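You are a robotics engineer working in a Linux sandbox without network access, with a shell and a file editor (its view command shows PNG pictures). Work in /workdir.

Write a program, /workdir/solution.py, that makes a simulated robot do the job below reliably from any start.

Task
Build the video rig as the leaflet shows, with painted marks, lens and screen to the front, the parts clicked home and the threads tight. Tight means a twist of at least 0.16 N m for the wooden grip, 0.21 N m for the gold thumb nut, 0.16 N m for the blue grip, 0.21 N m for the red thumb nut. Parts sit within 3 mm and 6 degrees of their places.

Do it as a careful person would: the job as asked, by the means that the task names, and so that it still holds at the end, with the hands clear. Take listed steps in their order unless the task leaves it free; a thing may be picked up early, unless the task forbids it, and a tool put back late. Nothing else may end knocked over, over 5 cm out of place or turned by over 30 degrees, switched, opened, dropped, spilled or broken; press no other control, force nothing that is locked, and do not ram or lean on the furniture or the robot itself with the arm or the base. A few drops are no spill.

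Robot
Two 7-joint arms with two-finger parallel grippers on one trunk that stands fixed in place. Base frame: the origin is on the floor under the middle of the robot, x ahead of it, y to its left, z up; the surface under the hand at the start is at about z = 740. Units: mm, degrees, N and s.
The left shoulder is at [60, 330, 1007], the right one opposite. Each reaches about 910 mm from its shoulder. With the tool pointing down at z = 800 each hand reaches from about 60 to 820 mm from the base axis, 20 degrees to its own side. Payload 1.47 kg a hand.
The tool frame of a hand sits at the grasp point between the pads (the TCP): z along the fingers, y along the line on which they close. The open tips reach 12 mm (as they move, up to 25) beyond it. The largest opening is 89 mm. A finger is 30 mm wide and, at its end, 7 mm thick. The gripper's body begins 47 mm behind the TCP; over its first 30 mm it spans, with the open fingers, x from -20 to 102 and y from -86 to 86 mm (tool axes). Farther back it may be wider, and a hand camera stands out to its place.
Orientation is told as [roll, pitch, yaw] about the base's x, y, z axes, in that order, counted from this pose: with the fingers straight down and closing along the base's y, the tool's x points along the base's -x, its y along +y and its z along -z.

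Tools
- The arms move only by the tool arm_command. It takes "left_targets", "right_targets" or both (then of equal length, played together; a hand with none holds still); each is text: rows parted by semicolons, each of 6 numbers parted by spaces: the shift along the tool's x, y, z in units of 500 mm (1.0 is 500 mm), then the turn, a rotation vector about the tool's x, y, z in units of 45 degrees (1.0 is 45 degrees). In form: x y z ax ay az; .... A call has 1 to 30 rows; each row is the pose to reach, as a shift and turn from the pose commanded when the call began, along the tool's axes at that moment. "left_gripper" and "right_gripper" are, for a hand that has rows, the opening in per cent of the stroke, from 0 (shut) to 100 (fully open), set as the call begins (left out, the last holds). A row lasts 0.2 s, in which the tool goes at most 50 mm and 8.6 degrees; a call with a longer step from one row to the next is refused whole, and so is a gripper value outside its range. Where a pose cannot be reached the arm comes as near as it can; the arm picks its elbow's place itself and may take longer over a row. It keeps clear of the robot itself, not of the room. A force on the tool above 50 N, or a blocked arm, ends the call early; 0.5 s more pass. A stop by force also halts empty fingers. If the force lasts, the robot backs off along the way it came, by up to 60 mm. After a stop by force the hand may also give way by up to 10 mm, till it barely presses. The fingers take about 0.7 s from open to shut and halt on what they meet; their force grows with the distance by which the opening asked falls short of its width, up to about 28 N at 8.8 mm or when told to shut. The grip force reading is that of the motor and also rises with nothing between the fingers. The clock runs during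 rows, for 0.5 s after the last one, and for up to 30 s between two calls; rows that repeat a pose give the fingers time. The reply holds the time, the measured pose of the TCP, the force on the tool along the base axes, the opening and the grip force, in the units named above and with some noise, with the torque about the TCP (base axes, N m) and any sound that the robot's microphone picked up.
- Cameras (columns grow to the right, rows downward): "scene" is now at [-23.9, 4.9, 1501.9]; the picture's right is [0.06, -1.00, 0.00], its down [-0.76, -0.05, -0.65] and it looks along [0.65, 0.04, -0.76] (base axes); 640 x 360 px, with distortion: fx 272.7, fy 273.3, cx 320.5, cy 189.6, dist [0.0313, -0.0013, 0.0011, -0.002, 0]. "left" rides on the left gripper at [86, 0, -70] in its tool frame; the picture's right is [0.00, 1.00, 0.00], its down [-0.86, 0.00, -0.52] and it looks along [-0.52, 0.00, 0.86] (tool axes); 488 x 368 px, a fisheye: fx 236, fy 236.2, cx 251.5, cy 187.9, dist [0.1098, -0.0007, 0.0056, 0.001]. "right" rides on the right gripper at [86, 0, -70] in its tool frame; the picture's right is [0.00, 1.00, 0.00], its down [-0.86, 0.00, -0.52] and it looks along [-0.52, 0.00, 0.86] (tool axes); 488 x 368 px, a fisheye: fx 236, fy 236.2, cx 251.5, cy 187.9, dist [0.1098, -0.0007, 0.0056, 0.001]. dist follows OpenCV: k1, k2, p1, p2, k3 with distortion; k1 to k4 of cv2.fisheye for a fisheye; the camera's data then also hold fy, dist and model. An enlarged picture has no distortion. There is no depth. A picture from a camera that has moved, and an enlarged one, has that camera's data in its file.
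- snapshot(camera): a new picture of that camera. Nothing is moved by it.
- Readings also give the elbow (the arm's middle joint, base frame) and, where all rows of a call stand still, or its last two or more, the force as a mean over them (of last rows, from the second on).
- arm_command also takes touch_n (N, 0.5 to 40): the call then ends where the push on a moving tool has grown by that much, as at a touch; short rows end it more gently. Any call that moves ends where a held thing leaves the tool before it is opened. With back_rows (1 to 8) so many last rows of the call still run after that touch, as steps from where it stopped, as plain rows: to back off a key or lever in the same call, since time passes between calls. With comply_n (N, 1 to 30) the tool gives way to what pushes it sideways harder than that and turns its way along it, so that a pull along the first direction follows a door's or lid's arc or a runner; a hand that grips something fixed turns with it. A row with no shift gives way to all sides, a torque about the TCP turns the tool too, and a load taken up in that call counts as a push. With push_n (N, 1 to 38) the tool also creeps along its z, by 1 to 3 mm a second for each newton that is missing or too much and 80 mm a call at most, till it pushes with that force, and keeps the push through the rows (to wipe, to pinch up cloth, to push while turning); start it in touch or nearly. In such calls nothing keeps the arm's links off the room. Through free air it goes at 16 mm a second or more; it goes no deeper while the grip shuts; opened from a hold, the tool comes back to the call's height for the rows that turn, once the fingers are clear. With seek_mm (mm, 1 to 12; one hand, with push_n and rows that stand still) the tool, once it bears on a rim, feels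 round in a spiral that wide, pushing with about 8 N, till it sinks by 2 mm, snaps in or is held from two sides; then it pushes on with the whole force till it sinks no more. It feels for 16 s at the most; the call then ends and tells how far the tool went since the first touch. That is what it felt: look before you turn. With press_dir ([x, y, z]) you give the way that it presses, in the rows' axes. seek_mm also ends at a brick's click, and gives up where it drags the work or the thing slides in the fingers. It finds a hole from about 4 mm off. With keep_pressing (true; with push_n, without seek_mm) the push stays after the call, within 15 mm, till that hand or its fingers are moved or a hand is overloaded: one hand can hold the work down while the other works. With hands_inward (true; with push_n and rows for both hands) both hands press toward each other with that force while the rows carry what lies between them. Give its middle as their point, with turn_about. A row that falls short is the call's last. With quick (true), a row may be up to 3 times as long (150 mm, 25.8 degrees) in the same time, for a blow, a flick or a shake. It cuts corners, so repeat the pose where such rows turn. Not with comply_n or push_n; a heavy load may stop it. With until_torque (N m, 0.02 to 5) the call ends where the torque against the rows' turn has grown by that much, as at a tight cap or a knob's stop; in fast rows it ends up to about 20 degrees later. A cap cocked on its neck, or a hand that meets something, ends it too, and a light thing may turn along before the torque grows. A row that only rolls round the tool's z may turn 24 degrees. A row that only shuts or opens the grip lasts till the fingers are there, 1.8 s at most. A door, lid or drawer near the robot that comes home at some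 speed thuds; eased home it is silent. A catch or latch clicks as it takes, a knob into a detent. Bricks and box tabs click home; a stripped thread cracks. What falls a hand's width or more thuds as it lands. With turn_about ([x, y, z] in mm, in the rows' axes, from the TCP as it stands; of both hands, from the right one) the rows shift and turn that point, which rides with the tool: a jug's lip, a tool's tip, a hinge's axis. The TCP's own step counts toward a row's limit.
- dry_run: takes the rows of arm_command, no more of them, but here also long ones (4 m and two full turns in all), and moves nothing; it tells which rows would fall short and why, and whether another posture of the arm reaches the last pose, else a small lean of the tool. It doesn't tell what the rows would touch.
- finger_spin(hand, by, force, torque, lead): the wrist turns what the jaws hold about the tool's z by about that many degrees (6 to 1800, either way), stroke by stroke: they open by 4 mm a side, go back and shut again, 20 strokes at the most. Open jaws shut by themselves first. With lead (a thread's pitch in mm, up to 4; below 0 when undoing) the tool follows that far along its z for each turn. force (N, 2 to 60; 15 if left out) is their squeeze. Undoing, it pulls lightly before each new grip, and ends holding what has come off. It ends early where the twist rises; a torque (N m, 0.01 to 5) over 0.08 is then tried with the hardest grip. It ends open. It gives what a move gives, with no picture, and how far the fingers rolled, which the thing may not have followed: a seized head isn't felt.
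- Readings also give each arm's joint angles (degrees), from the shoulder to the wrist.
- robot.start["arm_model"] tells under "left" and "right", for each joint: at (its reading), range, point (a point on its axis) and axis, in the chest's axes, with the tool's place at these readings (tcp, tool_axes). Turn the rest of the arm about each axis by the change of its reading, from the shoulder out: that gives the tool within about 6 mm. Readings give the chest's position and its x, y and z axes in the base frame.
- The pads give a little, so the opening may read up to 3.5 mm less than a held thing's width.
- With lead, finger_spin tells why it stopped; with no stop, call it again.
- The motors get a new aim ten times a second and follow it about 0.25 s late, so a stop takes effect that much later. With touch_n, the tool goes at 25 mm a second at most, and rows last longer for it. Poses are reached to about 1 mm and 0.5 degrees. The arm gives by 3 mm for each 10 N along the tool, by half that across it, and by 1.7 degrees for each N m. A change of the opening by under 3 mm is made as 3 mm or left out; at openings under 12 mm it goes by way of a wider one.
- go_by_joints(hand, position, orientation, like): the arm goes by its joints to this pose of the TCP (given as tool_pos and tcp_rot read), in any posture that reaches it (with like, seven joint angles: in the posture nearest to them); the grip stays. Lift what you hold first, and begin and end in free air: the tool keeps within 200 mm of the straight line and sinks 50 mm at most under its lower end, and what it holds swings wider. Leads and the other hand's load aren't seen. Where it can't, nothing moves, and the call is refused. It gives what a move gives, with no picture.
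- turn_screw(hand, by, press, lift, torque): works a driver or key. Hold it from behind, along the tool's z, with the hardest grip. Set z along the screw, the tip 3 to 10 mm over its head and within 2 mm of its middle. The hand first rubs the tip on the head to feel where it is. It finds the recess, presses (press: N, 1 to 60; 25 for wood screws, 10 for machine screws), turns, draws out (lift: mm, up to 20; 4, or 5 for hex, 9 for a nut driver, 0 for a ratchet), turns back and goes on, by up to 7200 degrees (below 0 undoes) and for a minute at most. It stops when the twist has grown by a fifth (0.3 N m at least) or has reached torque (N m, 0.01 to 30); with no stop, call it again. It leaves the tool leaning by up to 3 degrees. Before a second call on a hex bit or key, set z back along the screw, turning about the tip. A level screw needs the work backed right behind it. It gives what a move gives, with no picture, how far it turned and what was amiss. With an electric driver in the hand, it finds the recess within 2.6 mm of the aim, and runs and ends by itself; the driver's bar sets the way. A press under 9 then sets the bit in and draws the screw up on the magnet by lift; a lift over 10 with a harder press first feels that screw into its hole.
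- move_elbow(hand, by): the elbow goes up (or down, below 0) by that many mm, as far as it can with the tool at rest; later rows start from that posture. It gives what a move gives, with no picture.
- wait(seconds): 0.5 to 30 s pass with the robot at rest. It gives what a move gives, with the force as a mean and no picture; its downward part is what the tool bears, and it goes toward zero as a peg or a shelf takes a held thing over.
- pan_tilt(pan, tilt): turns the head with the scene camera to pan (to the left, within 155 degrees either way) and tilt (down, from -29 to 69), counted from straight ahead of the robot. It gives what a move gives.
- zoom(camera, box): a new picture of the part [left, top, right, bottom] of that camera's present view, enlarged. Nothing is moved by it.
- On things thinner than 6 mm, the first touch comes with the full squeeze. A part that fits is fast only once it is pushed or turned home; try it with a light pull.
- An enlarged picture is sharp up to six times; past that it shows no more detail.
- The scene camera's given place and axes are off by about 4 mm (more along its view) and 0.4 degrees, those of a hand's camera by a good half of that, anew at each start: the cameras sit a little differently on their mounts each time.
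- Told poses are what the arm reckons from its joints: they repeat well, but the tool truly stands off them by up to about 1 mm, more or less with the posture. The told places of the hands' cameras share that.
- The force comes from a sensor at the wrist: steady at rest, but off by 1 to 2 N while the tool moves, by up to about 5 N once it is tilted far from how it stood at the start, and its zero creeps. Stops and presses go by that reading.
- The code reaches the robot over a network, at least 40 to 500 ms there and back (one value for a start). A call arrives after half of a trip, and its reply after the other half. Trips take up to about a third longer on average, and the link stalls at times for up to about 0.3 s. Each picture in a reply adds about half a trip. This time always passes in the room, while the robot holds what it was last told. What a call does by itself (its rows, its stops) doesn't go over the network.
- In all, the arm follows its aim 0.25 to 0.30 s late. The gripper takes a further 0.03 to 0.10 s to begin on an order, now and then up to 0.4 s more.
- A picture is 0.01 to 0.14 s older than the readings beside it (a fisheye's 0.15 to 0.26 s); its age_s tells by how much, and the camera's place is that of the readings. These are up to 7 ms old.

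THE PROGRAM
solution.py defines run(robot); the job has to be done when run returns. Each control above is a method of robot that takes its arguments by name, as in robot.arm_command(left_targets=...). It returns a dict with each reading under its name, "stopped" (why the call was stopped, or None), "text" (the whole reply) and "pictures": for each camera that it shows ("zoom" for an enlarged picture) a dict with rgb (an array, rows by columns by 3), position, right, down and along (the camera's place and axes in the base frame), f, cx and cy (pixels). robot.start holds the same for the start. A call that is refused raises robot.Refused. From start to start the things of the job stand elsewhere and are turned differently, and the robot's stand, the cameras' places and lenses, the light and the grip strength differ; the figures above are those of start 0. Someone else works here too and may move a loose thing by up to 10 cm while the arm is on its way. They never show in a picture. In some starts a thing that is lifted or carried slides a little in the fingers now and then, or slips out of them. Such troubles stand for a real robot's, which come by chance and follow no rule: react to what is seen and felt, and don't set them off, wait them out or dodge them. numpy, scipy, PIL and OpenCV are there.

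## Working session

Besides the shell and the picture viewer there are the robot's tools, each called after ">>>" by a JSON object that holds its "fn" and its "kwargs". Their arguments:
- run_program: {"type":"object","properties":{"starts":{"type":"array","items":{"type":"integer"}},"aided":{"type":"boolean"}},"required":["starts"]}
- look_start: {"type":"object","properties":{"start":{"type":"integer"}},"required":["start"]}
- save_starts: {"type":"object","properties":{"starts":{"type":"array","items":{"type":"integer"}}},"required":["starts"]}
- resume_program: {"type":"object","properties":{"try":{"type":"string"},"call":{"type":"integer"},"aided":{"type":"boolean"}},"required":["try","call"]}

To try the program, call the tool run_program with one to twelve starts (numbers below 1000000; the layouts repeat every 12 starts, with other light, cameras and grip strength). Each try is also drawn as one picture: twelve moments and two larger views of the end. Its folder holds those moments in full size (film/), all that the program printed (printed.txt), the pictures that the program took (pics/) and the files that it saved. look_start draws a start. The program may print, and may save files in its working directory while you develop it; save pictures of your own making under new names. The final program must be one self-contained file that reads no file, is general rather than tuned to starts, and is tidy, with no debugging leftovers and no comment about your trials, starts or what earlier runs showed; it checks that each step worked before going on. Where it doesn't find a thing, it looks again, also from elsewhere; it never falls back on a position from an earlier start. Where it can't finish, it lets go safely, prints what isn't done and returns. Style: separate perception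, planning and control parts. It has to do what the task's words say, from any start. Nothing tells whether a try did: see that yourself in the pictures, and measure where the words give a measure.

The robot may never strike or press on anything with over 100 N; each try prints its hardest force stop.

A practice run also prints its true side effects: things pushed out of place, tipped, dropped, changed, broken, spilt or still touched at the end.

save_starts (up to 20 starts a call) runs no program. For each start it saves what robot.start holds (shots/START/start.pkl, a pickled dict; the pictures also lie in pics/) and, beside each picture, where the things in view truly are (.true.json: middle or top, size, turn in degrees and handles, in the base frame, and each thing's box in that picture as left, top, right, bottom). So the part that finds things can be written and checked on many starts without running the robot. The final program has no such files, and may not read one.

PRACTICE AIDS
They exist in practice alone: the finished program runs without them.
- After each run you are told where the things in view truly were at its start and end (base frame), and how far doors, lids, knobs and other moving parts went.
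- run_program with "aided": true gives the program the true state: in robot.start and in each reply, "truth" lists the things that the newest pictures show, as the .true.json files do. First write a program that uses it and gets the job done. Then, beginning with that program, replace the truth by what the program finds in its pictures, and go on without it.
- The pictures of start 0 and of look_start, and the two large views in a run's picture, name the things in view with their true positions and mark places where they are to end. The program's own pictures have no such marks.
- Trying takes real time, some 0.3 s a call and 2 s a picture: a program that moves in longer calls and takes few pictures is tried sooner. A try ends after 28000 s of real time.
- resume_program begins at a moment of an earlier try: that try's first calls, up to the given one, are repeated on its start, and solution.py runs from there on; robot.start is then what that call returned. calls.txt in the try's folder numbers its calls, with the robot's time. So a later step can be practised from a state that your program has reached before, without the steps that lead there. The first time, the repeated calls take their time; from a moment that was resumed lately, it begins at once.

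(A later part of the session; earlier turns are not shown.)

```bash
cd /workdir && cat src/a_common.py src/b_parts.py
```

```text
"""Builds the video rig of the leaflet with two arms.

The file has five parts: geometry and part models, perception, planning, control, and the job itself.
Units are mm, N and degrees; a pose is a 4 x 4 matrix. Every part's own frame is the base frame as the
part sits in the finished rig: the front is -x, and z = 0 is its lowest face.
"""
import copy
import itertools
import os
import re
from contextlib import suppress
from dataclasses import dataclass
from functools import cached_property, lru_cache, partial

os.environ.setdefault("OPENBLAS_NUM_THREADS", "1")

import cv2
import numpy as np
from scipy.optimize import least_squares
from scipy.spatial import ConvexHull, cKDTree
from scipy.spatial.transform import Rotation

cv2.setNumThreads(1)

X, Y, Z = np.eye(3)
HANDS = ("left", "right")


class Trouble(Exception):
    """A step did not work out; the caller may look again and retry."""


# ======================================================================================================
# Geometry
# ======================================================================================================

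def unit(v):
    v = np.asarray(v, float)
    return v / np.maximum(np.linalg.norm(v, axis=-1, keepdims=True), 1e-12)


def rot(vector):
    """Rotation matrices from rotation vectors in degrees."""
    return Rotation.from_rotvec(np.array(vector, float), degrees=True).as_matrix()


def rotvec(R):
    return Rotation.from_matrix(R).as_rotvec(degrees=True)


def pose(p=(0, 0, 0), R=np.eye(3)):
    p, R = np.asarray(p, float), np.asarray(R, float)
    T = np.zeros(np.broadcast_shapes(p.shape[:-1], R.shape[:-2]) + (4, 4))
    T[..., :3, :3], T[..., :3, 3], T[..., 3, 3] = R, p, 1
    return T


def inv(T):
    R = np.swapaxes(T[..., :3, :3], -1, -2)
    return pose(-(R @ T[..., :3, 3:])[..., 0], R)


def apply(T, points):
    return np.asarray(points) @ np.swapaxes(T[..., :3, :3], -1, -2) + (T[:3, 3] if T.ndim == 2 else T[..., None, :3, 3])


def shifted(T, by):
    return pose(by) @ T


def turned(T, vector, about):
    """The pose turned by a rotation vector (base axes) about a point."""
    R = rot(vector)
    return pose(about - (R @ np.asarray(about)[..., None])[..., 0], R) @ T


def gap(A, B):
    """Distance and angle between two poses."""
    cosine = (np.einsum("...ij,...ij", A[..., :3, :3], B[..., :3, :3]) - 1) / 2
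    return np.linalg.norm(A[..., :3, 3] - B[..., :3, 3], axis=-1), np.degrees(np.arccos(np.clip(cosine, -1, 1)))


def angle(a, b):
    return np.degrees(np.arccos(np.clip(np.sum(unit(a) * unit(b), -1), -1, 1)))


def aligning(a, b):
    """The smallest rotation vector that takes direction a to direction b."""
    axis = np.cross(unit(a), unit(b))
    if np.linalg.norm(axis) < 1e-6:
        axis = np.cross(a, np.eye(3)[np.argmin(np.abs(a))])
    return unit(axis) * angle(a, b)


def between(A, B, shares):
    shares = np.asarray(shares, float)[:, None]
    return pose(A[:3, 3] + shares * (B[:3, 3] - A[:3, 3]), A[:3, :3] @ rot(shares * rotvec(A[:3, :3].T @ B[:3, :3])))


def frame_along(direction):
    """A rotation whose z is the direction."""
    return rot(aligning(Z, direction))


def sphere(count):
    """Evenly spread directions."""
    k = np.arange(count) + 0.5
    z, a = 1 - 2 * k / count, k * np.pi * (3 - 5 ** 0.5)
    return np.c_[np.sqrt(1 - z * z) * np.cos(a), np.sqrt(1 - z * z) * np.sin(a), z]


def thinned(items, count):
    return items[np.linspace(0, len(items) - 1, count).astype(int)]


def box(xs, ys, zs, colour):
    return [(np.array(list(itertools.product(xs, ys, zs)), float), colour)]


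def span(size, middle=0.0):
    return middle - size / 2, middle + size / 2


def barrel(axis, middle, rings, colour, sides=24):
    """A convex body of revolution; rings are (place along the axis, radius)."""
    a = np.arange(sides) * 2 * np.pi / sides
    points = [np.insert(np.c_[np.cos(a), np.sin(a)] * r + middle, axis, s, axis=1) for s, r in rings]
    return [(np.vstack(points), colour)]


def socket(xs, ys, zs, hole_x, hole_y, chamfer, colour):
    """Four walls round a rectangular hole with a chamfered mouth."""
    walls = []
    corners = [(0, 0), (0, 1), (1, 1), (1, 0)]
    for pair in zip(corners, corners[1:] + corners[:1]):
        points = []
        for i, j in pair:
            wide = hole_x[i] + chamfer * (2 * i - 1), hole_y[j] + chamfer * (2 * j - 1)
            points += [(xs[i], ys[j], zs[0]), (xs[i], ys[j], zs[1]), (*wide, zs[1]),
                       (hole_x[i], hole_y[j], zs[1] - chamfer), (hole_x[i], hole_y[j], zs[0])]
        walls.append((np.array(points, float), colour))
    return walls


class Shape:
    """A union of convex pieces. A flat piece is a painted patch; the colour None stands for any."""

    def __init__(self, pieces):
        flat = [np.linalg.svd(v - v.mean(0), compute_uv=False)[2] < 1e-6 for v, _ in pieces]
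        self.pieces = [pieces[i] for i in np.argsort(flat, kind="stable")]
        self.solids = len(pieces) - sum(flat)
        self.colours = [c for _, c in self.pieces]
        self.vertices = np.vstack([v for v, _ in self.pieces[:self.solids]])
        self.low, self.high = self.vertices.min(0), self.vertices.max(0)
        self.middle = (self.low + self.high) / 2
        self.radius = np.linalg.norm(self.vertices - self.middle, axis=1).max()
        planes, edges = [], []
        for index, (v, _) in enumerate(self.pieces):
            own_planes, own_edges = self._hull(v) if index < self.solids else self._patch(v)
            planes.append(own_planes)
            edges += [(v[a], v[b], index, m, n) for a, b, m, n in own_edges]
        self.planes = np.vstack(planes).astype(np.float32)
        self.starts = np.cumsum([0] + [len(p) for p in planes])
        self._sample_edges(edges, max(1.2, self.radius / 80))

    @staticmethod
    def _hull(v):
        hull = ConvexHull(v)
        normals = hull.equations[:, :3]
        edges = []
        for i, j in zip(*np.nonzero(hull.neighbors > np.arange(len(normals))[:, None])):
            other = hull.neighbors[i, j]
            if normals[i] @ normals[other] < 0.9995:
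                edges.append((*np.delete(hull.simplices[i], j), normals[i], normals[other]))
        return hull.equations[np.unique(hull.equations.round(3) + 0.0, axis=0, return_index=True)[1]], edges

    @staticmethod
    def _patch(v):
        axes = np.linalg.svd(v - v.mean(0))[2]
        hull = ConvexHull(v @ axes[:2].T)
        level = v[0] @ axes[2]
        planes = np.vstack([np.c_[hull.equations[:, :2] @ axes[:2], hull.equations[:, 2]],
                            [*axes[2], -level - 0.1], [*-axes[2], level - 0.1]])
        return planes, [(a, b, axes[2], -axes[2]) for a, b in hull.simplices]

    def _sample_edges(self, edges, pitch):
        """Keeps points on the creases, on the borders of colours and on the facets of round faces."""
        a, b, piece, m, n = (np.array(column) for column in zip(*edges))
        length = np.linalg.norm(b - a, axis=1)
        counts = np.maximum(1, np.round(length / pitch)).astype(int)
        k = np.repeat(np.arange(len(a)), counts)
        share = np.concatenate([(np.arange(c) + 0.5) / c for c in counts])
        points, along, piece, m, n = a[k] + share[:, None] * (b - a)[k], unit(b - a)[k], piece[k], m[k], n[k]
        across = np.cross(along, m)
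        inside = np.array([self.depths(points + 0.25 * (np.cos(t) * m + np.sin(t) * across)) < 1e-3
                           for t in (np.arange(16) + 0.5) * np.pi / 8])
        filled = inside.any(2).sum(0)
        colours = np.array([str(c) for c in self.colours])
        two_tone = (inside.any(0) & (colours[:self.solids] != colours[piece][:, None])).any(1)
        crease = np.sum(m * n, 1) < 0.85
        sharp = crease & ((np.abs(filled - 8) > 1) | two_tone) | (piece >= self.solids)
        keep = (filled < 15) & (sharp | ~crease & (filled <= 8))
        self.edge_points, self.edge_along, self.edge_length = points[keep], along[keep], (length / counts)[k][keep]
        self.edge_faces, self.edge_sharp = np.stack([m, n], 1)[keep], sharp[keep]

    def depths(self, points):
        """How far each point is outside each solid piece (a lower bound; negative inside)."""
        planes = self.planes[:self.starts[self.solids]]
        heights = np.asarray(points, np.float32) @ planes[:, :3].T + planes[:, 3]
        return np.maximum.reduceat(heights, self.starts[:self.solids], axis=1)

    def distance(self, points):
        return self.depths(points).min(1)

    def cast(self, origins, directions, painted=False):
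        """Where each ray enters each piece; inf if it misses."""
        count = len(self.pieces) if painted else self.solids
        planes, starts = self.planes[:self.starts[count]], self.starts[:count]
        heights = np.atleast_2d(origins).astype(np.float32) @ planes[:, :3].T + planes[:, 3]
        slopes = np.atleast_2d(directions).astype(np.float32) @ planes[:, :3].T
        slopes[slopes == 0] = 1e-9
        t = -heights / slopes
        entry = np.maximum.reduceat(np.where(slopes < 0, t, np.float32(-np.inf)), starts, axis=1)
        leave = np.minimum.reduceat(np.where(slopes > 0, t, np.float32(np.inf)), starts, axis=1)
        return np.where((entry < leave) & (leave > 0), entry, np.inf)

    def scan(self, R, pitch, painted=False):
        """A depth map, seen against the z of R: its two scales, the heights (nan if empty), the pieces hit."""
        corners = self.vertices @ R
        low, high = corners.min(0), corners.max(0)
        us, vs = (np.linspace(a + 0.2, b - 0.2, int((b - a) / pitch) + 2) for a, b in zip(low[:2], high[:2]))
        origins = np.array(list(itertools.product(us, vs, [high[2] + 1]))) @ R.T
        entry = np.vstack([self.cast(chunk, -R[:, 2], painted) for chunk in np.array_split(origins, len(origins) // 2000 + 1)])
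        heights = np.where(np.isfinite(entry.min(1)), high[2] + 1 - entry.min(1), np.nan)
        return us, vs, heights.reshape(len(us), -1), entry.argmin(1).reshape(len(us), -1)

    def surface(self, R, pitch, painted=False):
        """The points seen against the z of R, the piece of each and the area that each stands for."""
        us, vs, heights, piece = self.scan(R, pitch, painted)
        i, j = np.nonzero(np.isfinite(heights))
        area = (us[-1] - us[0]) * (vs[-1] - vs[0]) / heights.size
        return np.c_[us[i], vs[j], heights[i, j]] @ R.T, piece[i, j], area

    @cached_property
    def skin(self):
        """Points all over the outside, for checking clearances."""
        sides = [self.surface(frame_along(d), 3.5)[0] for d in (X, -X, Y, -Y, Z, -Z)]
        points = np.vstack([self.vertices, self.edge_points[self.edge_sharp][::2]] + sides)
        return points[np.sort(np.unique(np.floor(points / 1.5), axis=0, return_index=True)[1])]

    def hides(self, points, eye):
        """Which points this shape hides from the eye."""
        rays = unit(eye - points)
        offset = self.middle - points
        ahead = np.sum(offset * rays, 1)
        near = (np.sum(offset ** 2, 1) - ahead ** 2 < self.radius ** 2) & (ahead > -self.radius)
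        hidden = np.zeros(len(points), bool)
        if near.any():
            entry = self.cast(points[near] + 0.6 * rays[near], rays[near]).min(1)
            hidden[near] = entry < np.linalg.norm(eye - points[near], axis=1)
        return hidden

    def visible_edges(self, eye, most=500):
        """Indices of edge samples that make a line in a picture from the eye, and the length of each."""
        facing = np.einsum("nkj,nj->nk", self.edge_faces, eye - self.edge_points) > 0
        index = np.nonzero(np.where(self.edge_sharp, facing.any(1), facing[:, 0] != facing[:, 1]))[0]
        step = len(index) // most + 1
        index = index[::step]
        index = index[~self.hides(self.edge_points[index] + 0.1 * self.edge_faces[index].sum(1), eye)]
        return index, self.edge_length[index] * step


# ======================================================================================================
# The kit
# ======================================================================================================

FRONT_X, STUD_X, STUD_Y, SHOE_Y = -48.6, 45.0, 97.2, 161.0
MAT_THICKNESS = 8.0


def disc(axis, middle, place, radius, colour, sides=24):
    return barrel(axis, middle, [(place, radius)], colour, sides)


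def shoe(x, y, zs, outer, colour):
    return socket(span(outer, x), span(outer, y), zs, span(15, x), span(15, y), 0.0, colour)


def foot(height):
    return box(span(13.6), span(13.6), (0, height), None)


def plate_model():
    pieces = box(span(168), span(238), (0, 12), "steel")
    for x, depth, width, top in ((FRONT_X, 52.8, 77.0, 18.8), (STUD_X, 43.0, 57.2, 16.8)):
        pieces += socket(span(depth + 7.6, x), span(width + 7.6), (12, top), span(depth, x), span(width), 0.0, "black")
    for side in (1, -1):
        pieces += barrel(2, (STUD_X, side * STUD_Y), [(12, 3), (25, 3)], None, 12)
        for x, y in itertools.product(range(-70, 70, 15), (60, 75, 90, 105)):
            if y < 80 or x < 25:
                pieces += disc(2, (x, side * y), 12.5, 2.7, "black", 8)
    return pieces


def holder_model():
    pieces = box(span(51.5), span(75.8), (0, 8), "black") + box((-25.75, -22.5), span(55.8), (8, 15.6), "yellow")
    for side in (1, -1):
        pieces += box(span(51.5), (side * 32.5, side * 37.9), (8, 77.5), "black")
        for rib in ((-25.75, -20.5), (-14.5, -3), (3, 14.5), (20.5, 25.75)):
            pieces += box(rib, (side * 27.9, side * 32.5), (8, 77.5), "black")
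    return pieces


def release_model():
    return (box(span(41.6), span(55.6), (0, 13.7), "red") + box(span(13.8), span(19.6), (13.7, 18.6), None)
            + box([-21.2], span(16), (6, 11), "white")
            + box(span(34), (15, 25), [13.9], "black") + box(span(34), (-25, -15), [13.9], "black"))


def camera_model():
    depth = span(39.8)
    prism = np.vstack([box((-22.8, 20.8), span(36.8), [65], None)[0][0], box((-17, 20.8), span(27.4), [79.7], None)[0][0]])
    return (box(depth, span(111.7), (0, 4), "black") + box(depth, span(111.7), (4, 30), "white")
            + socket(depth, (0, 55.85), (30, 65), span(16, 4), span(31, 37), 0.0, "white")
            + socket(depth, (-55.85, 0), (30, 65), span(3.4, 4), span(24.8, -38), 0.0, "white")
            + [(prism, "white")] + shoe(1, 0, (79.7, 85.3), 19.5, None)
            + barrel(0, (0, 34.4), [(-19.9, 25), (-61.5, 25)], "black")
            + barrel(2, (-22, 43), [(1, 9), (4, 12), (55, 12), (61, 7)], "black", 16)
            + box([20.1], span(76), (12, 58), None))


def card_model(size, colour):
    return box(span(size[0]), span(size[1]), (0, size[2]), colour)


def tabbed_model(size, tab, colour):
    return card_model(size, colour) + box(span(size[0]), span(tab[0]), (size[2], tab[1]), colour)


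def filter_model(colour):
    glass = disc(0, (0, 39.6), -2.5, 25.3, None) + disc(0, (0, 39.6), 2.5, 25.3, None)
    return tabbed_model((4.8, 63.6, 73.4), (25.5, 91.4), colour) + glass


def hood_model():
    a = np.arange(32) * np.pi / 16
    c, s = np.cos(a), np.sin(a)
    mouth = 36 * (np.abs(c) ** 3.6 + np.abs(s) ** 3.6) ** (-1 / 3.6)
    flare = np.vstack([np.c_[0 * a - 12, 25.7 * c, 39.8 + 25.7 * s], np.c_[0 * a - 38, mouth * c, 39.8 + mouth * s]])
    return (tabbed_model((4.8, 63.6, 73.5), (25.5, 85.5), "black") + [(flare, "black")]
            + barrel(0, (0, 39.8), [(-12, 25.7), (-2.4, 25.7)], "black") + disc(0, (0, 39.8), 2.5, 23.3, None))


def level_model():
    return (box(span(20.6), span(20.6), (6, 21.7), "lime") + box(span(13.6), span(13.6), (0, 6), None)
            + disc(2, (0, 0), 21.8, 6.1, None, 16))


def grip_model(colour):
    return (barrel(2, (0, 0), [(0, 12.3), (17, 12.3)], None)
            + barrel(2, (0, 0), [(17, 12.8), (28, 14.9), (108, 14.9), (119, 13)], colour)
            + barrel(2, (0, 0), [(119, 12.5), (125, 12.5)], None) + barrel(2, (0, 0), [(125, 3), (146, 3)], None, 12))


def bar_model():
    pieces = box(span(28), span(360), (0, 9.6), "steel")
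    for y in (-SHOE_Y, 0, SHOE_Y):
        pieces += shoe(0, y, (9.6, 22.5), 22, "black")
    for side in (1, -1):
        marks = (side * 21, side * 75.5)
        pieces += disc(2, (0, side * STUD_Y), 9.7, 5, None, 16) + box((-14, -6.3), marks, [9.7], "red")
        pieces += box([-14.1], marks, (1, 9.6), "red")
    return pieces


def nut_model(colour):
    return (barrel(2, (0, 0), [(4, 14.7), (14.7, 14.7)], colour) + barrel(2, (0, 0), [(0, 10), (4, 10)], colour)
            + disc(2, (0, 0), 14.8, 4.3, None, 16) + disc(2, (0, 0), -0.1, 4.3, None, 16))


def mount_model():
    return (socket(span(58), span(30.5), (21.8, 28.4), span(51), span(23), 0.0, "red") + foot(18.3)
            + box(span(58), span(30.5), (18.3, 21.8), "red") + box([-29.3], span(16), (20.5, 26), "white"))


def light_model():
    pieces = (socket(span(33.5), span(75.4), (30, 67.6), span(15.7, 4), span(41), 0.0, "grey") + foot(18.4)
              + box(span(33.5), span(75.4), (18.4, 30), "grey") + box((-25.3, -16.75), span(75.4), (18.4, 21.2), "grey")
              + box([-17], span(61), (22, 63), "leds"))
    for side in (1, -1):
        pieces += box((-22.2, -16.75), (side * 33.6, side * 37.7), (21.2, 67.6), "grey")
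        pieces += box((-25.3, -22.2), (side * 30, side * 37.7), (21.2, 67.6), "grey")
    return pieces


def monitor_model():
    return box(span(15.8), span(86.3), (18.6, 74.8), "grey") + box([-8.1], span(78), (24, 70.3), "screen") + foot(18.6)


def mic_model():
    axis = (0, 16.9)
    return (box(span(49), span(20.5), (0, 25.4), "metal") + barrel(0, axis, [(24.5, 10.4), (50.7, 10.4)], "metal")
            + barrel(0, axis, [(-33.5, 7), (-24.5, 7)], "black") + box(span(10.2, 9.3), span(6.4), [25.7], "black")
            + barrel(0, axis, [(-63.1, 7), (-61, 11.4), (-56, 14.9), (-37, 14.9), (-33.5, 11.3)], "grey"))


@dataclass(eq=False)
class Part:
    """A kind of thing, and how it goes into the rig."""
    name: str
    model: list
    parent: str = None
    seat: tuple = (0, 0, 0)     # its place in the parent's frame
    entry: float = 0.0          # how far it goes into or over its parent
    joint: str = "click"        # "click", "thread" or "lay"
    turns: int = 1              # in how many turns about z it looks the same
    press: tuple = ()           # the point on its top where it is pressed home
    mark: tuple = None          # the box of the mark on its front, its colour, and the share that the colour covers
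    tight: float = 0.0          # the twist that its thread needs
    travel: float = 0.0         # how far its thread draws it down
    tender: tuple = ()          # faces (axis, place) that are not to be gripped
    fixed: bool = False         # it is always found upright

    @cached_property
    def shape(self):
        return Shape(self.model)

    @cached_property
    def bulk(self):
        """Its centre of mass and a guess of its weight."""
        axes = [np.linspace(a, b, 25)[1::2] for a, b in zip(self.shape.low, self.shape.high)]
        grid = np.array(list(itertools.product(*axes)))
        inside = self.shape.distance(grid) < 0
        return grid[inside].mean(0), inside.mean() * np.prod(self.shape.high - self.shape.low) * 1e-5

    @cached_property
    def spins(self):
        """The turns that leave it as it is."""
        return pose(R=rot(np.outer(np.arange(self.turns) * 360 / self.turns, Z)))

    @cached_property
    def twins(self):
        """The half turns after which only its mark tells the difference; no turn comes first."""
        halves = [turned(np.eye(4), 180 * axis, self.shape.middle) for axis in (Z, X, Y)] if self.mark else []
        return [np.eye(4)] + [T for T in halves if np.mean(self.shape.distance(apply(T, self.shape.skin)) > 1) < 0.06]

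    @cached_property
    def mark_place(self):
        return np.array([np.mean(limits) for limits in self.mark[0]])

    @cached_property
    def mark_normal(self):
        return -X if len(self.mark[0][0]) == 1 else Z

    @cached_property
    def faces(self):
        """The ways in which it can lie: its downward direction, and the lean in degrees that topples it."""
        if self.fixed:
            return [(-Z, 90.0)]
        vertices, centre = self.shape.vertices, self.bulk[0]
        found = []
        for *down, offset in np.unique(ConvexHull(vertices).equations.round(4) + 0.0, axis=0):
            R = frame_along(down)
            base = (vertices[vertices @ down + offset > -0.3] - centre) @ R
            room = -ConvexHull(base[:, :2], qhull_options="QJ").equations[:, 2].max()
            found.append((np.array(down), np.degrees(np.arctan2(room, base[:, 2].max()))))
        faces = []
        for down, lean in sorted(found, key=lambda face: -face[1]):
            if lean > 2 and all(angle(self.spins[:, :3, :3] @ down, other).min() > 14 for other, _ in faces):
                faces.append((down, lean))
        return faces


def label(size, colour):
    return ([-size[0] / 2], span(size[1] * 0.6), (size[2] - 16, size[2] - 6)), colour, 0.15


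ORANGE, TEAL, CARD = (14.6, 29.7, 43.7), (14.4, 39.5, 47.5), (2.1, 23.8, 31.7)
ROUND = 24
PLATE = Part("base plate", plate_model(), fixed=True)
KIT = [
    Part("filter holder", holder_model(), "base plate", (FRONT_X, 0, 12), 7.5,
         press=(0, 0, 8), mark=(([-25.75], span(50), (9, 14.5)), "yellow", 0.9)),
    Part("release plate", release_model(), "base plate", (STUD_X, 0, 12), 5.5,
         press=(0, 0, 19), mark=(([-21.2], span(13), (7, 10)), "white", 0.9)),
    Part("camera", camera_model(), "release plate", (0, 0, 14), 5, press=(1, 0, 86)),
    Part("orange battery", card_model(ORANGE, "orange"), "camera", (4, 37, 31), 34,
         press=(0, 0, 44), mark=label(ORANGE, "black")),
    Part("bubble level", level_model(), "camera", (1, 0, 80), 6, turns=4, press=(0, 0, 22)),
    Part("memory card", card_model(CARD, "blue"), "camera", (4, -38, 43), 22,
         press=(0, 0, 32), mark=label(CARD, "white")),
    Part("purple filter", filter_model("purple"), "filter holder", (17.5, 0, 8), 70, turns=2, press=(0, 0, 92)),
    Part("yellow filter", filter_model("yellow"), "filter holder", (0, 0, 8), 70, turns=2, press=(0, 0, 92)),
    Part("lens hood", hood_model(), "filter holder", (-17.5, 0, 8), 70, press=(0, 0, 86), tender=[(0, -38.0)]),
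    Part("wooden grip", grip_model("brown"), "base plate", (STUD_X, STUD_Y, 12), 13, "thread", ROUND, tight=0.16, travel=6),
    Part("blue grip", grip_model("blue"), "base plate", (STUD_X, -STUD_Y, 12), 13, "thread", ROUND, tight=0.16, travel=6),
    Part("top bar", bar_model(), "base plate", (STUD_X, 0, 137), 21, "lay",
         mark=(((-13, -7.5), (25, 72), [9.7]), "red", 0.9)),
    Part("gold thumb nut", nut_model("gold"), "top bar", (0, STUD_Y, 10), 11, "thread", ROUND, tight=0.21, travel=6),
    Part("red thumb nut", nut_model("red"), "top bar", (0, -STUD_Y, 10), 11, "thread", ROUND, tight=0.21, travel=6),
    Part("mic mount", mount_model(), "top bar", (0, SHOE_Y, 10), 13,
         press=(0, 0, 22), mark=(([-29.3], span(12), (21.5, 25)), "white", 0.9)),
    Part("LED light", light_model(), "top bar", (0, 0, 10), 13, press=(0, 0, 68)),
    Part("monitor", monitor_model(), "top bar", (0, -SHOE_Y, 10), 13,
         press=(0, 0, 75), mark=(([-8.1], span(70), (28, 66)), "screen", 0.9)),
    Part("diffuser", tabbed_model((3.9, 65.4, 45), (23.5, 61.5), "white"), "LED light", (-19.5, 0, 21.2), 46,
         turns=2, press=(0, 0, 62)),
    Part("teal battery", card_model(TEAL, "teal"), "LED light", (4, 0, 32), 36,
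         press=(0, 0, 48), mark=label(TEAL, "white")),
    Part("microphone", mic_model(), "mic mount", (0, 0, 21.8), 6.6, press=(0, 0, 26),
         tender=[(0, -63.1), (1, 14.9), (2, 31.8)]),
]
PARTS = {part.name: part for part in [PLATE] + KIT}
LEAFLET = Part("leaflet", [(np.array([(x, y, z) for y in span(425) for x, z in ((0, 0), (160, 0), (160, 260))], float), "white")],
               fixed=True)
```

```bash
cd /workdir && cat src/c_robot.py src/f_planning.py | head -c 29000
```

```text
# ======================================================================================================
# The robot's build
# ======================================================================================================

DOWN = np.diag([-1.0, 1.0, -1.0])       # the tool's axes at roll, pitch and yaw 0
SIDE = {"left": 1, "right": -1}
STROKE = 89.0
ARM_LENGTH, HAND_LENGTH, WRIST_OFFSET = 648.8, 247.0, 76.0
HAND_CAMERA = pose((86, 0, -70), np.array([[0, 1, 0], [-0.8555, 0, -0.5178], [-0.5178, 0, 0.8555]]).T)


def shoulder(hand):
    return np.array([60.0, 330.0 * SIDE[hand], 1007.0])


def upright_tool(position, yaw):
    """The tool pointing straight down."""
    return pose(position, rot(np.multiply.outer(yaw, Z)) @ DOWN)


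def lean(T):
    return angle(T[..., :3, 2], -Z)


def posture(hand, T):
    """For tool poses: how much farther the arm could stretch, the roll of its last joint, and its wrist."""
    away = np.einsum("...ji,...j", T[..., :3, :3], T[..., :3, 3] - shoulder(hand))
    radial = np.hypot(away[..., 0], away[..., 1])
    slack = ARM_LENGTH - np.hypot(away[..., 2] - HAND_LENGTH, radial - WRIST_OFFSET)
    local = -WRIST_OFFSET * unit(away * [1, 1, 0]) - HAND_LENGTH * Z
    wrist = T[..., :3, 3] + np.einsum("...ij,...j", T[..., :3, :3], local)
    return slack, np.degrees(np.arctan2(away[..., 1], away[..., 0])), wrist


def reaches(hand, T, slack=12.0, roll=152.0):
    spare, turn, wrist = posture(hand, T)
    return (spare > slack) & (spare < 400) & (np.abs(turn) < roll) & (wrist[..., 2] > 880) & (lean(T) < 66)


def fingertip(opening):
    """How far the fingertips reach beyond the tool's origin."""
    return 25.3 - 55 * (1 - np.sqrt(1 - ((np.minimum(opening, STROKE) / 2 - 9) / 55) ** 2))


def finger_boxes(opening):
    """The fingers and the palm as boxes (low and high corner) in the half y > 0 of the tool's frame."""
    tip, half, knee = fingertip(opening), opening / 2, 51 + 0.42 * opening
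    return np.array([[(-15, half, tip - 40), (15, half + 6.5, tip)],
                     [(-7.5, half, tip - 40), (7.5, half + 12.5, tip - 12)],
                     [(-14, half + 1.5, tip - 60), (14, half + 16, tip - 38)],
                     [(-14, -1, -62), (14, half + 2, tip - 58)],
                     [(-8, half + 12, -90), (8, (half + 16 + knee) / 2, tip - 48)],
                     [(-8, half + 12, -90), (8, knee, -32 - 0.3 * opening)],
                     [(-22, -1, -150), (22, 52, -45)]])


def hand_boxes(opening):
    """The whole hand with its camera and flange."""
    return np.vstack([finger_boxes(opening),
                      [[(-37, -1, -150), (37, 52, -75)], [(-57, -1, -118), (-30, 22, -80)], [(70, -1, -100), (112, 15, -60)],
                       [(30, -1, -122), (86, 15, -85)], [(-42, -1, -290), (42, 42, -150)]]])


# ======================================================================================================
# Planning: what is known, and how much room there is
# ======================================================================================================

@dataclass
class Scene:
    ground: Ground
    rig: dict                   # the things built in so far, by part; the base plate comes first
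    loose: dict                 # the parts that lie about, as far as their places are known
    fixtures: list
    clutter: np.ndarray         # points on stands and unknown things
    site: np.ndarray            # the base plate's pose for the build

    def things(self, *but):
        return [t for t in [*self.rig.values(), *self.loose.values(), *self.fixtures] if t.part not in but]

    def seat(self, part):
        return self.rig[PARTS[part.parent]].pose @ pose(part.seat)

    def move_rig(self, T):
        """Takes the base plate to the place and heading of this pose, and what is on it with it."""
        plate = self.rig[PLATE].pose
        motion = pose((*T[:2, 3], plate[2, 3]), rot(rotvec(T[:3, :3]) * Z)) @ np.linalg.inv(plate)
        for thing in self.rig.values():
            thing.pose = motion @ thing.pose

    def obstacles(self, *but):
        return Obstacles(self.ground, [self.clutter] + [thing.skin for thing in self.things(*but)])

    def ahead(self, part=None):
        """The scene as it will be when it is this part's turn, or at the end."""
        later = Scene(self.ground, {t.part: Thing(t.part, t.pose) for t in self.rig.values()}, dict(self.loose),
                      self.fixtures, self.clutter, self.site)
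        later.move_rig(self.site)
        for earlier in itertools.takewhile(lambda other: other is not part, KIT):
            later.rig.setdefault(earlier, Thing(earlier, later.seat(earlier)))
            later.loose.pop(earlier, None)
        return later


@lru_cache(None)
def swept_boxes(width, spread):
    """Middles and half sizes of the boxes that the hand fills while it opens this much from this width."""
    narrow, wide = hand_boxes(width), hand_boxes(min(width + spread, STROKE))
    low, high = np.minimum(narrow[:, 0], wide[:, 0]), np.maximum(narrow[:, 1], wide[:, 1])
    extra = np.where(np.arange(len(low)) < 2, 0.0, np.where(np.arange(len(low)) < 7, 1.5, 5.0))[:, None]
    return ((low + high) / 2).astype(np.float32), ((high - low) / 2 + extra).astype(np.float32)


def box_gaps(local, middles, halves):
    """The least distance, axis by axis, from points in the tool's frame to the hand's mirrored boxes."""
    x, y, z = local.T[:, :, None]
    return np.maximum(np.maximum(np.abs(x - middles[:, 0]) - halves[:, 0], np.abs(np.abs(y) - middles[:, 1]) - halves[:, 1]),
                      np.abs(z - middles[:, 2]) - halves[:, 2]).min(initial=99.0)


class Obstacles:
    """The ground, and points on everything that stands on it."""

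    def __init__(self, ground, clouds):
        points = np.vstack(clouds)
        keys = np.floor(points / 2.5).astype(np.int64) @ [1 << 40, 1 << 20, 1]
        self.ground, self.points = ground, points[np.unique(keys, return_index=True)[1]].astype(np.float32)

    def near(self, place, radius=420.0):
        other = copy.copy(self)
        other.points = self.points[np.linalg.norm(self.points[:, :2] - place[:2], axis=1) < radius]
        return other

    def headroom(self, tool, width, spread):
        """How far the hand is above the ground."""
        middles, halves = swept_boxes(width, spread)
        points = corners(np.stack([middles - halves, middles + halves], 1)).reshape(-1, 3)
        points = apply(tool, np.vstack([points, points * [1, -1, 1]]))
        return (points[:, 2] - self.ground.height(points)).min()

    def room(self, hand, tool, width, spread=0.0):
        """How far the hand and the forearm are from the things (up to 25 mm)."""
        local = (self.points - tool[:3, 3].astype(np.float32)) @ tool[:3, :3].astype(np.float32)
        local = local[(local[:, 2] < 50) & (np.abs(local[:, 1]) < 115) & (np.abs(local[:, 0] - 27) < 115)]
        room = min(25.0, box_gaps(local, *swept_boxes(width, spread)))
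        wrist = posture(hand, tool)[2]
        high = self.points[self.points[:, 2] > wrist[2] - 90] - wrist
        along = unit(shoulder(hand) + 150 * Z - wrist)
        aside = high - np.outer(np.maximum(high @ along, 0), along)
        return min(room, np.linalg.norm(aside, axis=1).min(initial=99.0) - 62)

    def room_for(self, part, T):
        """How far the box round a part is from the things."""
        shape = part.shape
        local = apply(inv(T), self.near(T[:3, 3], 2 * shape.radius + 60).points)
        return (np.abs(local - shape.middle) - (shape.high - shape.low) / 2).max(1).min(initial=99.0)


# ======================================================================================================
# Planning: paths
# ======================================================================================================

def line(A, B, step=40.0, turn=7.5):
    """Poses on the straight way from A (left out) to B."""
    distance, degrees = gap(A, B)
    count = int(max(1, np.ceil(distance / step), np.ceil(degrees / turn)))
    return between(A, B, np.arange(1, count + 1) / count)


def backed(T, by):
    return T @ pose(-by * Z)


def swing(hand, A, B):
    """The same, turning the way round that the wrist can go; None if the arm cannot follow."""
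    tilts = [np.cross(-Z, T[:3, 2]) for T in (A, B)]
    tilts = [unit(tilt) * lean(T) for tilt, T in zip(tilts, (A, B))]
    first, last = (rotvec(rot(-tilt) @ T[:3, :3] @ DOWN)[2] for tilt, T in zip(tilts, (A, B)))
    for yaw in sorted(last - first + np.array([-360, 0, 360]), key=abs)[:2]:
        count = int(max(gap(A, B)[0] / 40, (abs(yaw) + np.linalg.norm(tilts[1] - tilts[0])) / 8)) + 1
        share = np.arange(1, count + 1)[:, None] / count
        poses = pose(A[:3, 3] + share * (B[:3, 3] - A[:3, 3]),
                     rot(tilts[0] + share * (tilts[1] - tilts[0])) @ rot((first + share * yaw) * Z) @ DOWN)
        rolls = posture(hand, np.vstack([A[None], poses]))[1]
        if reaches(hand, poses, 0, 180).all() and np.abs(np.diff(rolls)).max() < 90:
            return poses
    return None


def raised(hand, T, level):
    """The pose at this height, drawn toward the shoulder as far as the arm's length demands."""
    T = shifted(T, max(0.0, level - T[2, 3]) * Z)
    for _ in range(4):
        T = shifted(T, unit((shoulder(hand) - T[:3, 3]) * [1, 1, 0]) * max(0.0, 6 - posture(hand, T)[0]))
    return T


def route(hand, start, end, obstacles, opening, load=None):
    """The lowest clear way up, across and down, as tool poses; load is a thing in the tool's frame."""
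    def room(T):
        free = min(obstacles.room(hand, T, opening), obstacles.headroom(T, opening, 0.0))
        if load is None:
            return free
        held = T @ load.pose
        return min(free, obstacles.room_for(load.part, held), obstacles.ground.clearance(load.part, held) + 5)

    least = [min(room(T), 4.0) - 1.5 for T in (start, end)]
    for level in np.arange(min(start[2, 3], end[2, 3]), max(1180, start[2, 3] + 1, end[2, 3] + 1), 20):
        up, over = raised(hand, start, level), raised(hand, end, level)
        across = swing(hand, up, over)
        if across is None or any(room(T) < 16 for T in [*across[::-1], up]):
            continue
        halfway = [between(A, B, [0.5])[0] for A, B in zip([up, *across], across)]
        rise, drop = line(start, up, 15), line(over, end, 15)
        if all(room(T) > margin for poses, margin in ((halfway, 14), (rise, least[0]), (drop, least[1])) for T in poses):
            rise = [*line(start, up), up] if gap(start, up)[0] > 1 else []
            drop = [over, *line(over, end, 30)] if gap(over, end)[0] > 1 else []
            return np.array([*rise, *across, *drop])
    raise Trouble("there is no clear way for the hand")


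def viewpoints(hand, target, distance, obstacles, elevations=(50, 65, 80, 89)):
    """Tool poses from which the hand's camera sees a point from this far, past the fingers."""
    azimuth, elevation, spin = np.array(list(itertools.product(range(0, 360, 20), elevations, range(0, 360, 30)))).T
    R = rot(np.outer(azimuth, Z)) @ rot(np.outer(elevation - 90, Y)) @ DOWN @ rot(np.outer(spin, Z))
    tools = pose(target - distance * R[:, :, 2], R @ rot(-12 * X)) @ inv(HAND_CAMERA)
    nearby = obstacles.near(target, distance + 350)
    return np.array([T for T in tools[reaches(hand, tools, 25, 140) & (lean(tools) < 45)]
                     if nearby.headroom(T, STROKE, 0.0) > 22 and nearby.room(hand, T, STROKE) > 22]).reshape(-1, 4, 4)


def varied(tools, count):
    """A few of the poses that differ as much as they can."""
    chosen = [tools[np.argmin(lean(tools))]] if len(tools) else []
    while 0 < len(chosen) < min(count, len(tools)):
        chosen.append(tools[np.argmax(np.min([gap(tools, T)[1] + angle(tools[:, :3, 2], T[:3, 2]) for T in chosen], 0))])
    return chosen


# ======================================================================================================
# Planning: grasps and regrasps
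# ======================================================================================================

GRASP = np.dtype([("pose", float, (4, 4)), ("width", float), ("cost", float), ("centre", float, 3), ("twist", float)])
STANDOFF, LIFT, HOVER = 60.0, 28.0, 8.0
REGRASP_COST = 2.5


def pinches(part):
    """Pairs of opposite faces with room for a finger on each: the axis, the width, and points midway between them."""
    shape = part.shape
    for axis in (0, 2) if part.turns >= 4 else (0, 1, 2):
        closing, counts = np.eye(3)[axis], (shape.high - shape.low) // 3
        scales = [[0.0] if i == axis else shape.middle[i] + 1.5 * np.arange(-counts[i], counts[i] + 1) for i in range(3)]
        cells = np.array(list(itertools.product(*scales)))
        faces = {1: [], -1: []}
        for outward, found in faces.items():
            levels = {round((outward * v[:, axis]).max(), 2) for v, _ in shape.pieces[:shape.solids]}
            for level in sorted(a * outward for a in levels if not any(0 < b - a < 0.7 for b in levels)):
                filled = [shape.distance(cells + (level + step * outward) * closing) < 0 for step in (-0.4, 0.5, 4, 8, 12)]
                if (axis, level) not in part.tender:
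                    found.append((level, filled[0] & ~np.any(filled[1:], 0)))
        for (low, near), (high, far) in itertools.product(faces[-1], faces[1]):
            if 1.5 < high - low < 80 and np.sum(near & far) > 24:
                yield closing, round(float(high - low), 1), cells[near & far] + (low + high) / 2 * closing


def grasps_from(part, R, width, cells):
    """Firm grasps on a pair of faces with the tool turned so: for each depth the best and the outermost ones."""
    mass, weight = part.bulk
    local, skin = cells @ R, (part.shape.skin @ R).astype(np.float32)
    middles, halves = swept_boxes(width + 1, 6.0)
    sides = part.shape.middle @ R[:, 0] + np.clip(part.shape.radius / 7, 4, 7) * np.arange(-9, 10)
    for depth in (6, 9, 13, 19, 28):
        found = []
        for side in sides:
            band = local[np.abs(local[:, 0] - side) < 14]
            tip = band[:, 2].min(initial=np.inf) + depth
            contact = band[band[:, 2] < tip - 1]
            if len(contact) < 12 or tip > band[:, 2].max() + 4:
                continue
            centre, twist = contact.mean(0), 36 * np.sqrt(contact.var(0).sum())
            strain = weight * np.linalg.norm((centre - mass @ R)[::2]) / twist
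            cost = 3 * strain + 110 / twist + 1.5 / (tip - centre[2]) + 6 / len(contact) + ((centre[0] - side) / 12) ** 2
            origin = np.float32([side, centre[1], tip - fingertip(width)])
            if strain < 0.5 and cost < 2.6 and box_gaps(skin - origin, middles, halves + np.float32([2, 0, 2])) > 0:
                found.append((pose(R @ origin, R), width, cost, R @ centre, twist))
        if found:
            costs = np.array([grasp[2] for grasp in found])
            good = np.nonzero(costs < costs.min() + 0.6)[0]
            yield from (found[i] for i in sorted({good[0], costs.argmin(), good[-1]}))


@lru_cache(None)
def grasps_of(part):
    """Records of: the tool's pose in the part's frame, the width, a cost, the contact's middle, the twist that it bears."""
    found = []
    for (closing, width, cells), turn in itertools.product(pinches(part), range(0, 360, 15)):
        ahead = rot(turn * closing) @ np.roll(closing, 1)
        found += grasps_from(part, np.c_[np.cross(closing, ahead), closing, ahead], width, cells)
    found += [(T @ pose(R=rot(180 * Z)), *rest) for T, *rest in found]
    return np.array(found, GRASP).view(np.recarray)


def hold_costs(part, T, grasps, floor, rise=LIFT, easy_lean=45.0):
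    """For each spin of a part in this pose, each hand and each grasp: what the posture costs; inf if it is impossible."""
    poses = T @ part.spins
    costs = np.full((len(poses), 2, len(grasps)), np.inf, np.float32)
    spin, index = np.nonzero(poses[:, 2, :3] @ grasps.pose[:, :3, 2].T < -0.48)
    tools = poses[spin] @ grasps.pose[index]
    keep = tools[:, 2, 3] + fingertip(grasps.width[index]) * tools[:, 2, 2] - 15 * np.abs(tools[:, 2, 0]) > floor
    spin, index, tools = spin[keep], index[keep], tools[keep]
    for h, hand in enumerate(HANDS):
        slack, roll, _ = posture(hand, tools)
        cost = grasps.cost[index] / 2 + (lean(tools) / easy_lean) ** 2.5 + 4 / np.maximum(slack, 4) + 0.4 * (roll / 150) ** 4
        usable = reaches(hand, tools) & reaches(hand, shifted(tools, rise * Z), 4)
        costs[spin, h, index] = np.where(usable, cost, np.inf)
    return costs


def table_cost(obstacles, hand, tool, width, spread):
    """What the lack of room costs at a pose for picking up or putting down."""
    if obstacles.headroom(tool, width, spread) < 1.2 or not reaches(hand, backed(tool, STANDOFF), 2, 158):
        return np.inf
    room = min(obstacles.room(hand, tool, width, spread), obstacles.room(hand, backed(tool, 25), width, spread))
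    return 2 / room if room > 1 else np.inf


def release_spread(width):
    return max(6.0, 12.5 - width)


def shortfall(obstacles, hand, tool, width, part, margin):
    """How far above its seat the hand has to let go of a part; None if the part would not be safely in by then."""
    for rise in (0, 2, 5, 9, 14, 20, 26):
        if rise <= max(0, part.entry - 12) and obstacles.room(hand, shifted(tool, rise * Z), width, release_spread(width)) > margin:
            return rise
    return None


def seat_cost(obstacles, hand, tool, grasp, part):
    rise = shortfall(obstacles, hand, tool, grasp.width, part, 1.8)
    return np.inf if rise is None else rise / 25 + np.linalg.norm(grasp.centre[:2]) / 60


def seat_costs(part, seat, grasps):
    """Like hold_costs, for putting the part into its seat; a thread needs the tool on its axis, with room to turn."""
    costs = hold_costs(part, seat, grasps, 0.0, part.entry + HOVER + 12, 28.0)
    if part.joint == "thread":
        along_axis = (lean(grasps.pose) < 1) & (np.linalg.norm(grasps.pose[:, :2, 3], axis=1) < 1) & (grasps.width > 26)
        for h, hand in enumerate(HANDS):
            roll = posture(hand, (seat @ part.spins)[:, None] @ grasps.pose)[1]
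            costs[:, h][~along_axis | (np.abs(roll - 105) > 20)] = np.inf
    return costs


def in_the_way(points, scene, bar_too, margin=0.0):
    """Which points lie where the base plate slides or the hands work round the rig."""
    x, y, _ = np.moveaxis(apply(inv(scene.site), points), -1, 0)
    y = np.abs(y) - margin
    return (x > -140 - margin) & (y < 128) | bar_too & (np.abs(x - STUD_X) < 62 + margin) & (y < 215)


def rests(part, scene, wanted, faces=None):
    """Poses in which a part could be put down on free, even ground, clear of the rig, near the wanted places."""
    ground, shape = scene.ground, part.shape
    faces = faces or [down for down, topple in part.faces if topple > 10 or part.turns == ROUND]
    taken = cKDTree(scene.obstacles(part).points[::3, :2])
    grid = np.array(list(itertools.product(range(320, 740, 15), range(-540, 600, 15), [0.0])))
    half = min(np.sort(shape.high - shape.low)[1] / 2 + 6, 45)
    free = taken.query(grid[:, :2], distance_upper_bound=120)[0].clip(0, 120)
    usable = (free > half + 16) & (np.abs(ground.inside_mat(grid)) > half) & ~in_the_way(grid, scene, True, half)
    yaws = [np.arange(0, 360 / part.turns if abs(down[2]) > 0.99 else 360, 30) for down in faces]
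    R = np.vstack([rot(np.outer(yaw, Z)) @ rot(aligning(down, -Z)) for yaw, down in zip(yaws, faces)])
    found = {}
    for place in wanted:
        remoteness = np.linalg.norm(grid[:, :2] - place[:2], axis=1) - 3 * free
        for spot in np.nonzero(usable)[0][np.argsort(remoteness[usable])][:400:3]:
            poses = ground.settled(part, pose(grid[spot] - R @ shape.middle, R))
            points = apply(poses, feet(part))
            inside = ground.inside_mat(points)
            good = ((inside.min(1) > 4) | (inside.max(1) < -4)) & (points[..., 0].min(1) > 285)
            good &= ~in_the_way(points, scene, True).any(1)
            good[good] = np.isinf(taken.query(points[good][..., :2], distance_upper_bound=20)[0]).all(1)
            if good.any():
                found[spot] = poses[good]
                break
    return [T for poses in found.values() for T in poses]


@dataclass
class Transfer:
    """One grasp, and the poses of the part from which and to which it leads."""
    hand: str
    grasp: np.record
    spread: float
    source: np.ndarray
    target: np.ndarray
    final: bool
    cost: float


def cheapest_chain(costs, least_stops):
    """From costs by site, hand and grasp (site 0 is the start, 1 the seat, the others are stops on the table):
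    the site, hand and grasp at each picking up and putting down, and the sum."""
    onward, values = [costs[1]], []
    for _ in range(3 if len(costs) > 2 else 0):
        values.append((costs[2:] + onward[-1]).min((1, 2)))
        onward.append((costs[2:] + values[-1][:, None, None]).min(0) + REGRASP_COST)
    totals = [(costs[0] + cost).min() if stops >= least_stops else np.inf for stops, cost in enumerate(onward)]
    chain, site = [], 0
    for stops in range(np.argmin(totals), -1, -1) if np.isfinite(min(totals)) else ():
        hold = np.unravel_index(np.argmin(costs[site] + onward[stops]), costs[1].shape)
        chain.append((site, *hold))
        site = 2 + np.argmin(costs[(slice(2, None), *hold)] + values[stops - 1]) if stops else 1
        chain.append((site, *hold))
    return chain, min(totals)


class Regrasps:
    """Plans a part's way to its seat, with stops on the table if need be; room is checked only where it matters."""

    def __init__(self, thing, scene, shunned=(), spread=11.0):
        self.part, self.scene, self.shunned, self.spread = thing.part, scene, shunned, spread
        self.grasps, later = grasps_of(self.part), scene.ahead(self.part)
        self.sites = [thing.pose, later.seat(self.part)]
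        self.costs = [hold_costs(self.part, thing.pose, self.grasps, scene.ground.level),
                      seat_costs(self.part, self.sites[1], self.grasps)]
        self.obstacles, self.at_seat = scene.obstacles(self.part), later.obstacles(self.part)
        self.checked = set()

    def check(self, site, spin, h, index):
        """Adds the cost of the room there, for this grasp and for those that differ from it only by a shift."""
        part, grasps, hand = self.part, self.grasps, HANDS[h]
        obstacles = (self.at_seat if site == 1 else self.obstacles).near(self.sites[site][:3, 3], 330)
        alike = (grasps.width == grasps.width[index]) & (gap(grasps.pose, grasps.pose[index])[1] < 1)
        for i in np.nonzero(alike & np.isfinite(self.costs[site][spin, h]))[0]:
            tool = self.sites[site] @ part.spins[spin] @ grasps.pose[i]
            cost = (seat_cost(obstacles, hand, tool, grasps[i], part) if site == 1
                    else table_cost(obstacles, hand, tool, grasps.width[i], self.spread))
            failures = sum(other == hand and np.less(gap(tool, T), (10, 20)).all() for other, T in self.shunned)
            self.costs[site][spin, h, i] += cost + 2 * failures
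            self.checked.add((site, spin, h, i))

    def search(self, least_stops):
        least = np.array([cost.min(0) for cost in self.costs])
        for _ in range(300):
            chain, total = cheapest_chain(least, least_stops)
            holds = [(site, self.costs[site][:, h, index].argmin(), h, index) for site, h, index in chain]
            if self.checked.issuperset(holds):
                break
            for hold in holds:
                if hold not in self.checked:
                    self.check(*hold)
                    least[hold[0]] = self.costs[hold[0]].min(0)
        if not holds or not self.checked.issuperset(holds[:2]):
            return None
        source, target = (self.sites[site] @ self.part.spins[spin] for site, spin, _, _ in holds[:2])
        return Transfer(HANDS[holds[0][2]], self.grasps[holds[0][3]], self.spread, source, target, len(holds) == 2, total)

    def first_transfer(self, aside=False):
        """The next transfer, or None. With aside, the part is first put down somewhere else."""
        best = None if aside else self.search(0)
        part, ground, here = self.part, self.scene.ground, self.sites[0][:3, 3]
        near = [here, 410 * X, 470 * X + np.sign(here[1]) * 280 * Y]
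        wide = [np.array([x, y]) for x in (370, 560) for y in (-420, -250, 250, 420)]
        for places, good_enough in (near, REGRASP_COST + 2 + self.costs[1].min()), (wide, 14):
            if best and best.cost < good_enough or np.isinf(self.costs[0]).all():
                break
            for T in rests(part, self.scene, places):
                self.sites.append(T)
                self.costs.append(hold_costs(part, T, self.grasps, ground.height(T[:3, 3])))
            best = self.search(int(aside)) or best
        return best


def neighbours(thing, scene):
    """The loose things close to this one: first those whose removal frees the most grasps."""
    part, tree = thing.part, cKDTree(thing.skin[:, :2])
    grasps = grasps_of(part)
    holds = np.argwhere(np.isfinite(hold_costs(part, thing.pose, grasps, scene.ground.level)))
    rated = []
    for other in scene.loose.values():
        distance = tree.query(other.skin[::5, :2])[0].min()
        if other is not thing and distance < 80 and len(holds):
            alone = Obstacles(scene.ground, [other.skin])
            rooms = [alone.room(HANDS[h], thing.pose @ part.spins[spin] @ grasps.pose[i], grasps.width[i], 11.0)
                     for spin, h, i in thinned(holds, 60)]
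            rated.append((np.mean(np.less(rooms, 1.5)) - distance / 1000, other))
    return [other for share, other in sorted(rated, key=lambda pair: -pair[0]) if share > 0]


def rest_cost(grip, T, obstacles):
    """What it costs to put a held part down in this pose."""
    tool = T @ inv(grip.load.pose)
    if not (reaches(grip.hand, tool, 8, 157) and reaches(grip.hand, shifted(tool, 15 * Z), 2, 157)):
        return np.inf
    return (lean(tool) / 45) ** 2 + table_cost(obstacles, grip.hand, tool, grip.grasp.width, 11.0)


def fits_there(grip, T, scene):
    return np.isfinite(rest_cost(grip, T, scene.obstacles()))


def easiest_rest(grip, held, scene):
    """Where to put down a held part that cannot go where it was meant to; at worst, it is set down as it hangs."""
    part, obstacles = held.part, scene.obstacles()
    for faces in None, [-held.pose[2, :3]]:
        places = rests(part, scene, (held.middle, shoulder(grip.hand) * [7, 0.6, 0]), faces)
        poses = [T @ spin for T in places for spin in part.spins[::max(1, part.turns // 8)]]
        poses.sort(key=lambda T: gap(T, held.pose)[0] / 4 + gap(T, held.pose)[1] + 2 * lean(T @ inv(grip.load.pose)))
        for T in poses:
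            if np.isfinite(rest_cost(grip, T, obstacles)):
                return T
    raise Trouble("there is no place to put it down")


def plan_press(thing, obstacles, hands):
    """The hand and the tool's pose in which shut fingertips touch a part's top where it is pressed home."""
    point, own, options = apply(thing.pose, thing.part.press), Obstacles(obstacles.ground, [thing.skin]), []
    for hand, yaw, tilt, aside in itertools.product(hands, range(0, 360, 15), (0, 10, -10, 20, -20), (0, 5, -5, 10, -10)):
        R = thing.pose[:3, :3] @ rot(yaw * Z) @ DOWN @ rot(tilt * X)
        tool = pose(point - R @ [aside, 6.5 * np.sign(-R[2, 1]) * bool(tilt), fingertip(0)], R)
        slack, roll, _ = posture(hand, shifted(tool, 12 * Z))
        if reaches(hand, shifted(tool, 12 * Z), 8):
            cost = (2 * np.sin(np.radians(yaw)) ** 2 + (tilt / 15) ** 2 + (aside / 8) ** 2 + 6 / slack + 0.4 * (roll / 150) ** 4
                    + 0.8 * hands.index(hand))
            options.append((cost, hand, tool))
    obstacles = obstacles.near(point, 300)
    for _, hand, tool in sorted(options, key=lambda option: option[0]):
        if obstacles.room(hand, tool, 0.0) > 1.5 and own.room(hand, shifted(tool, 3 * Z), 0.0) > 1.5:
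            return hand, tool
    raise Trouble("there is no room to press it home")
```

```bash
cd /workdir && cat src/c_robot.py src/f_planning.py | tail -c +29001
```

```text
(no output)
```

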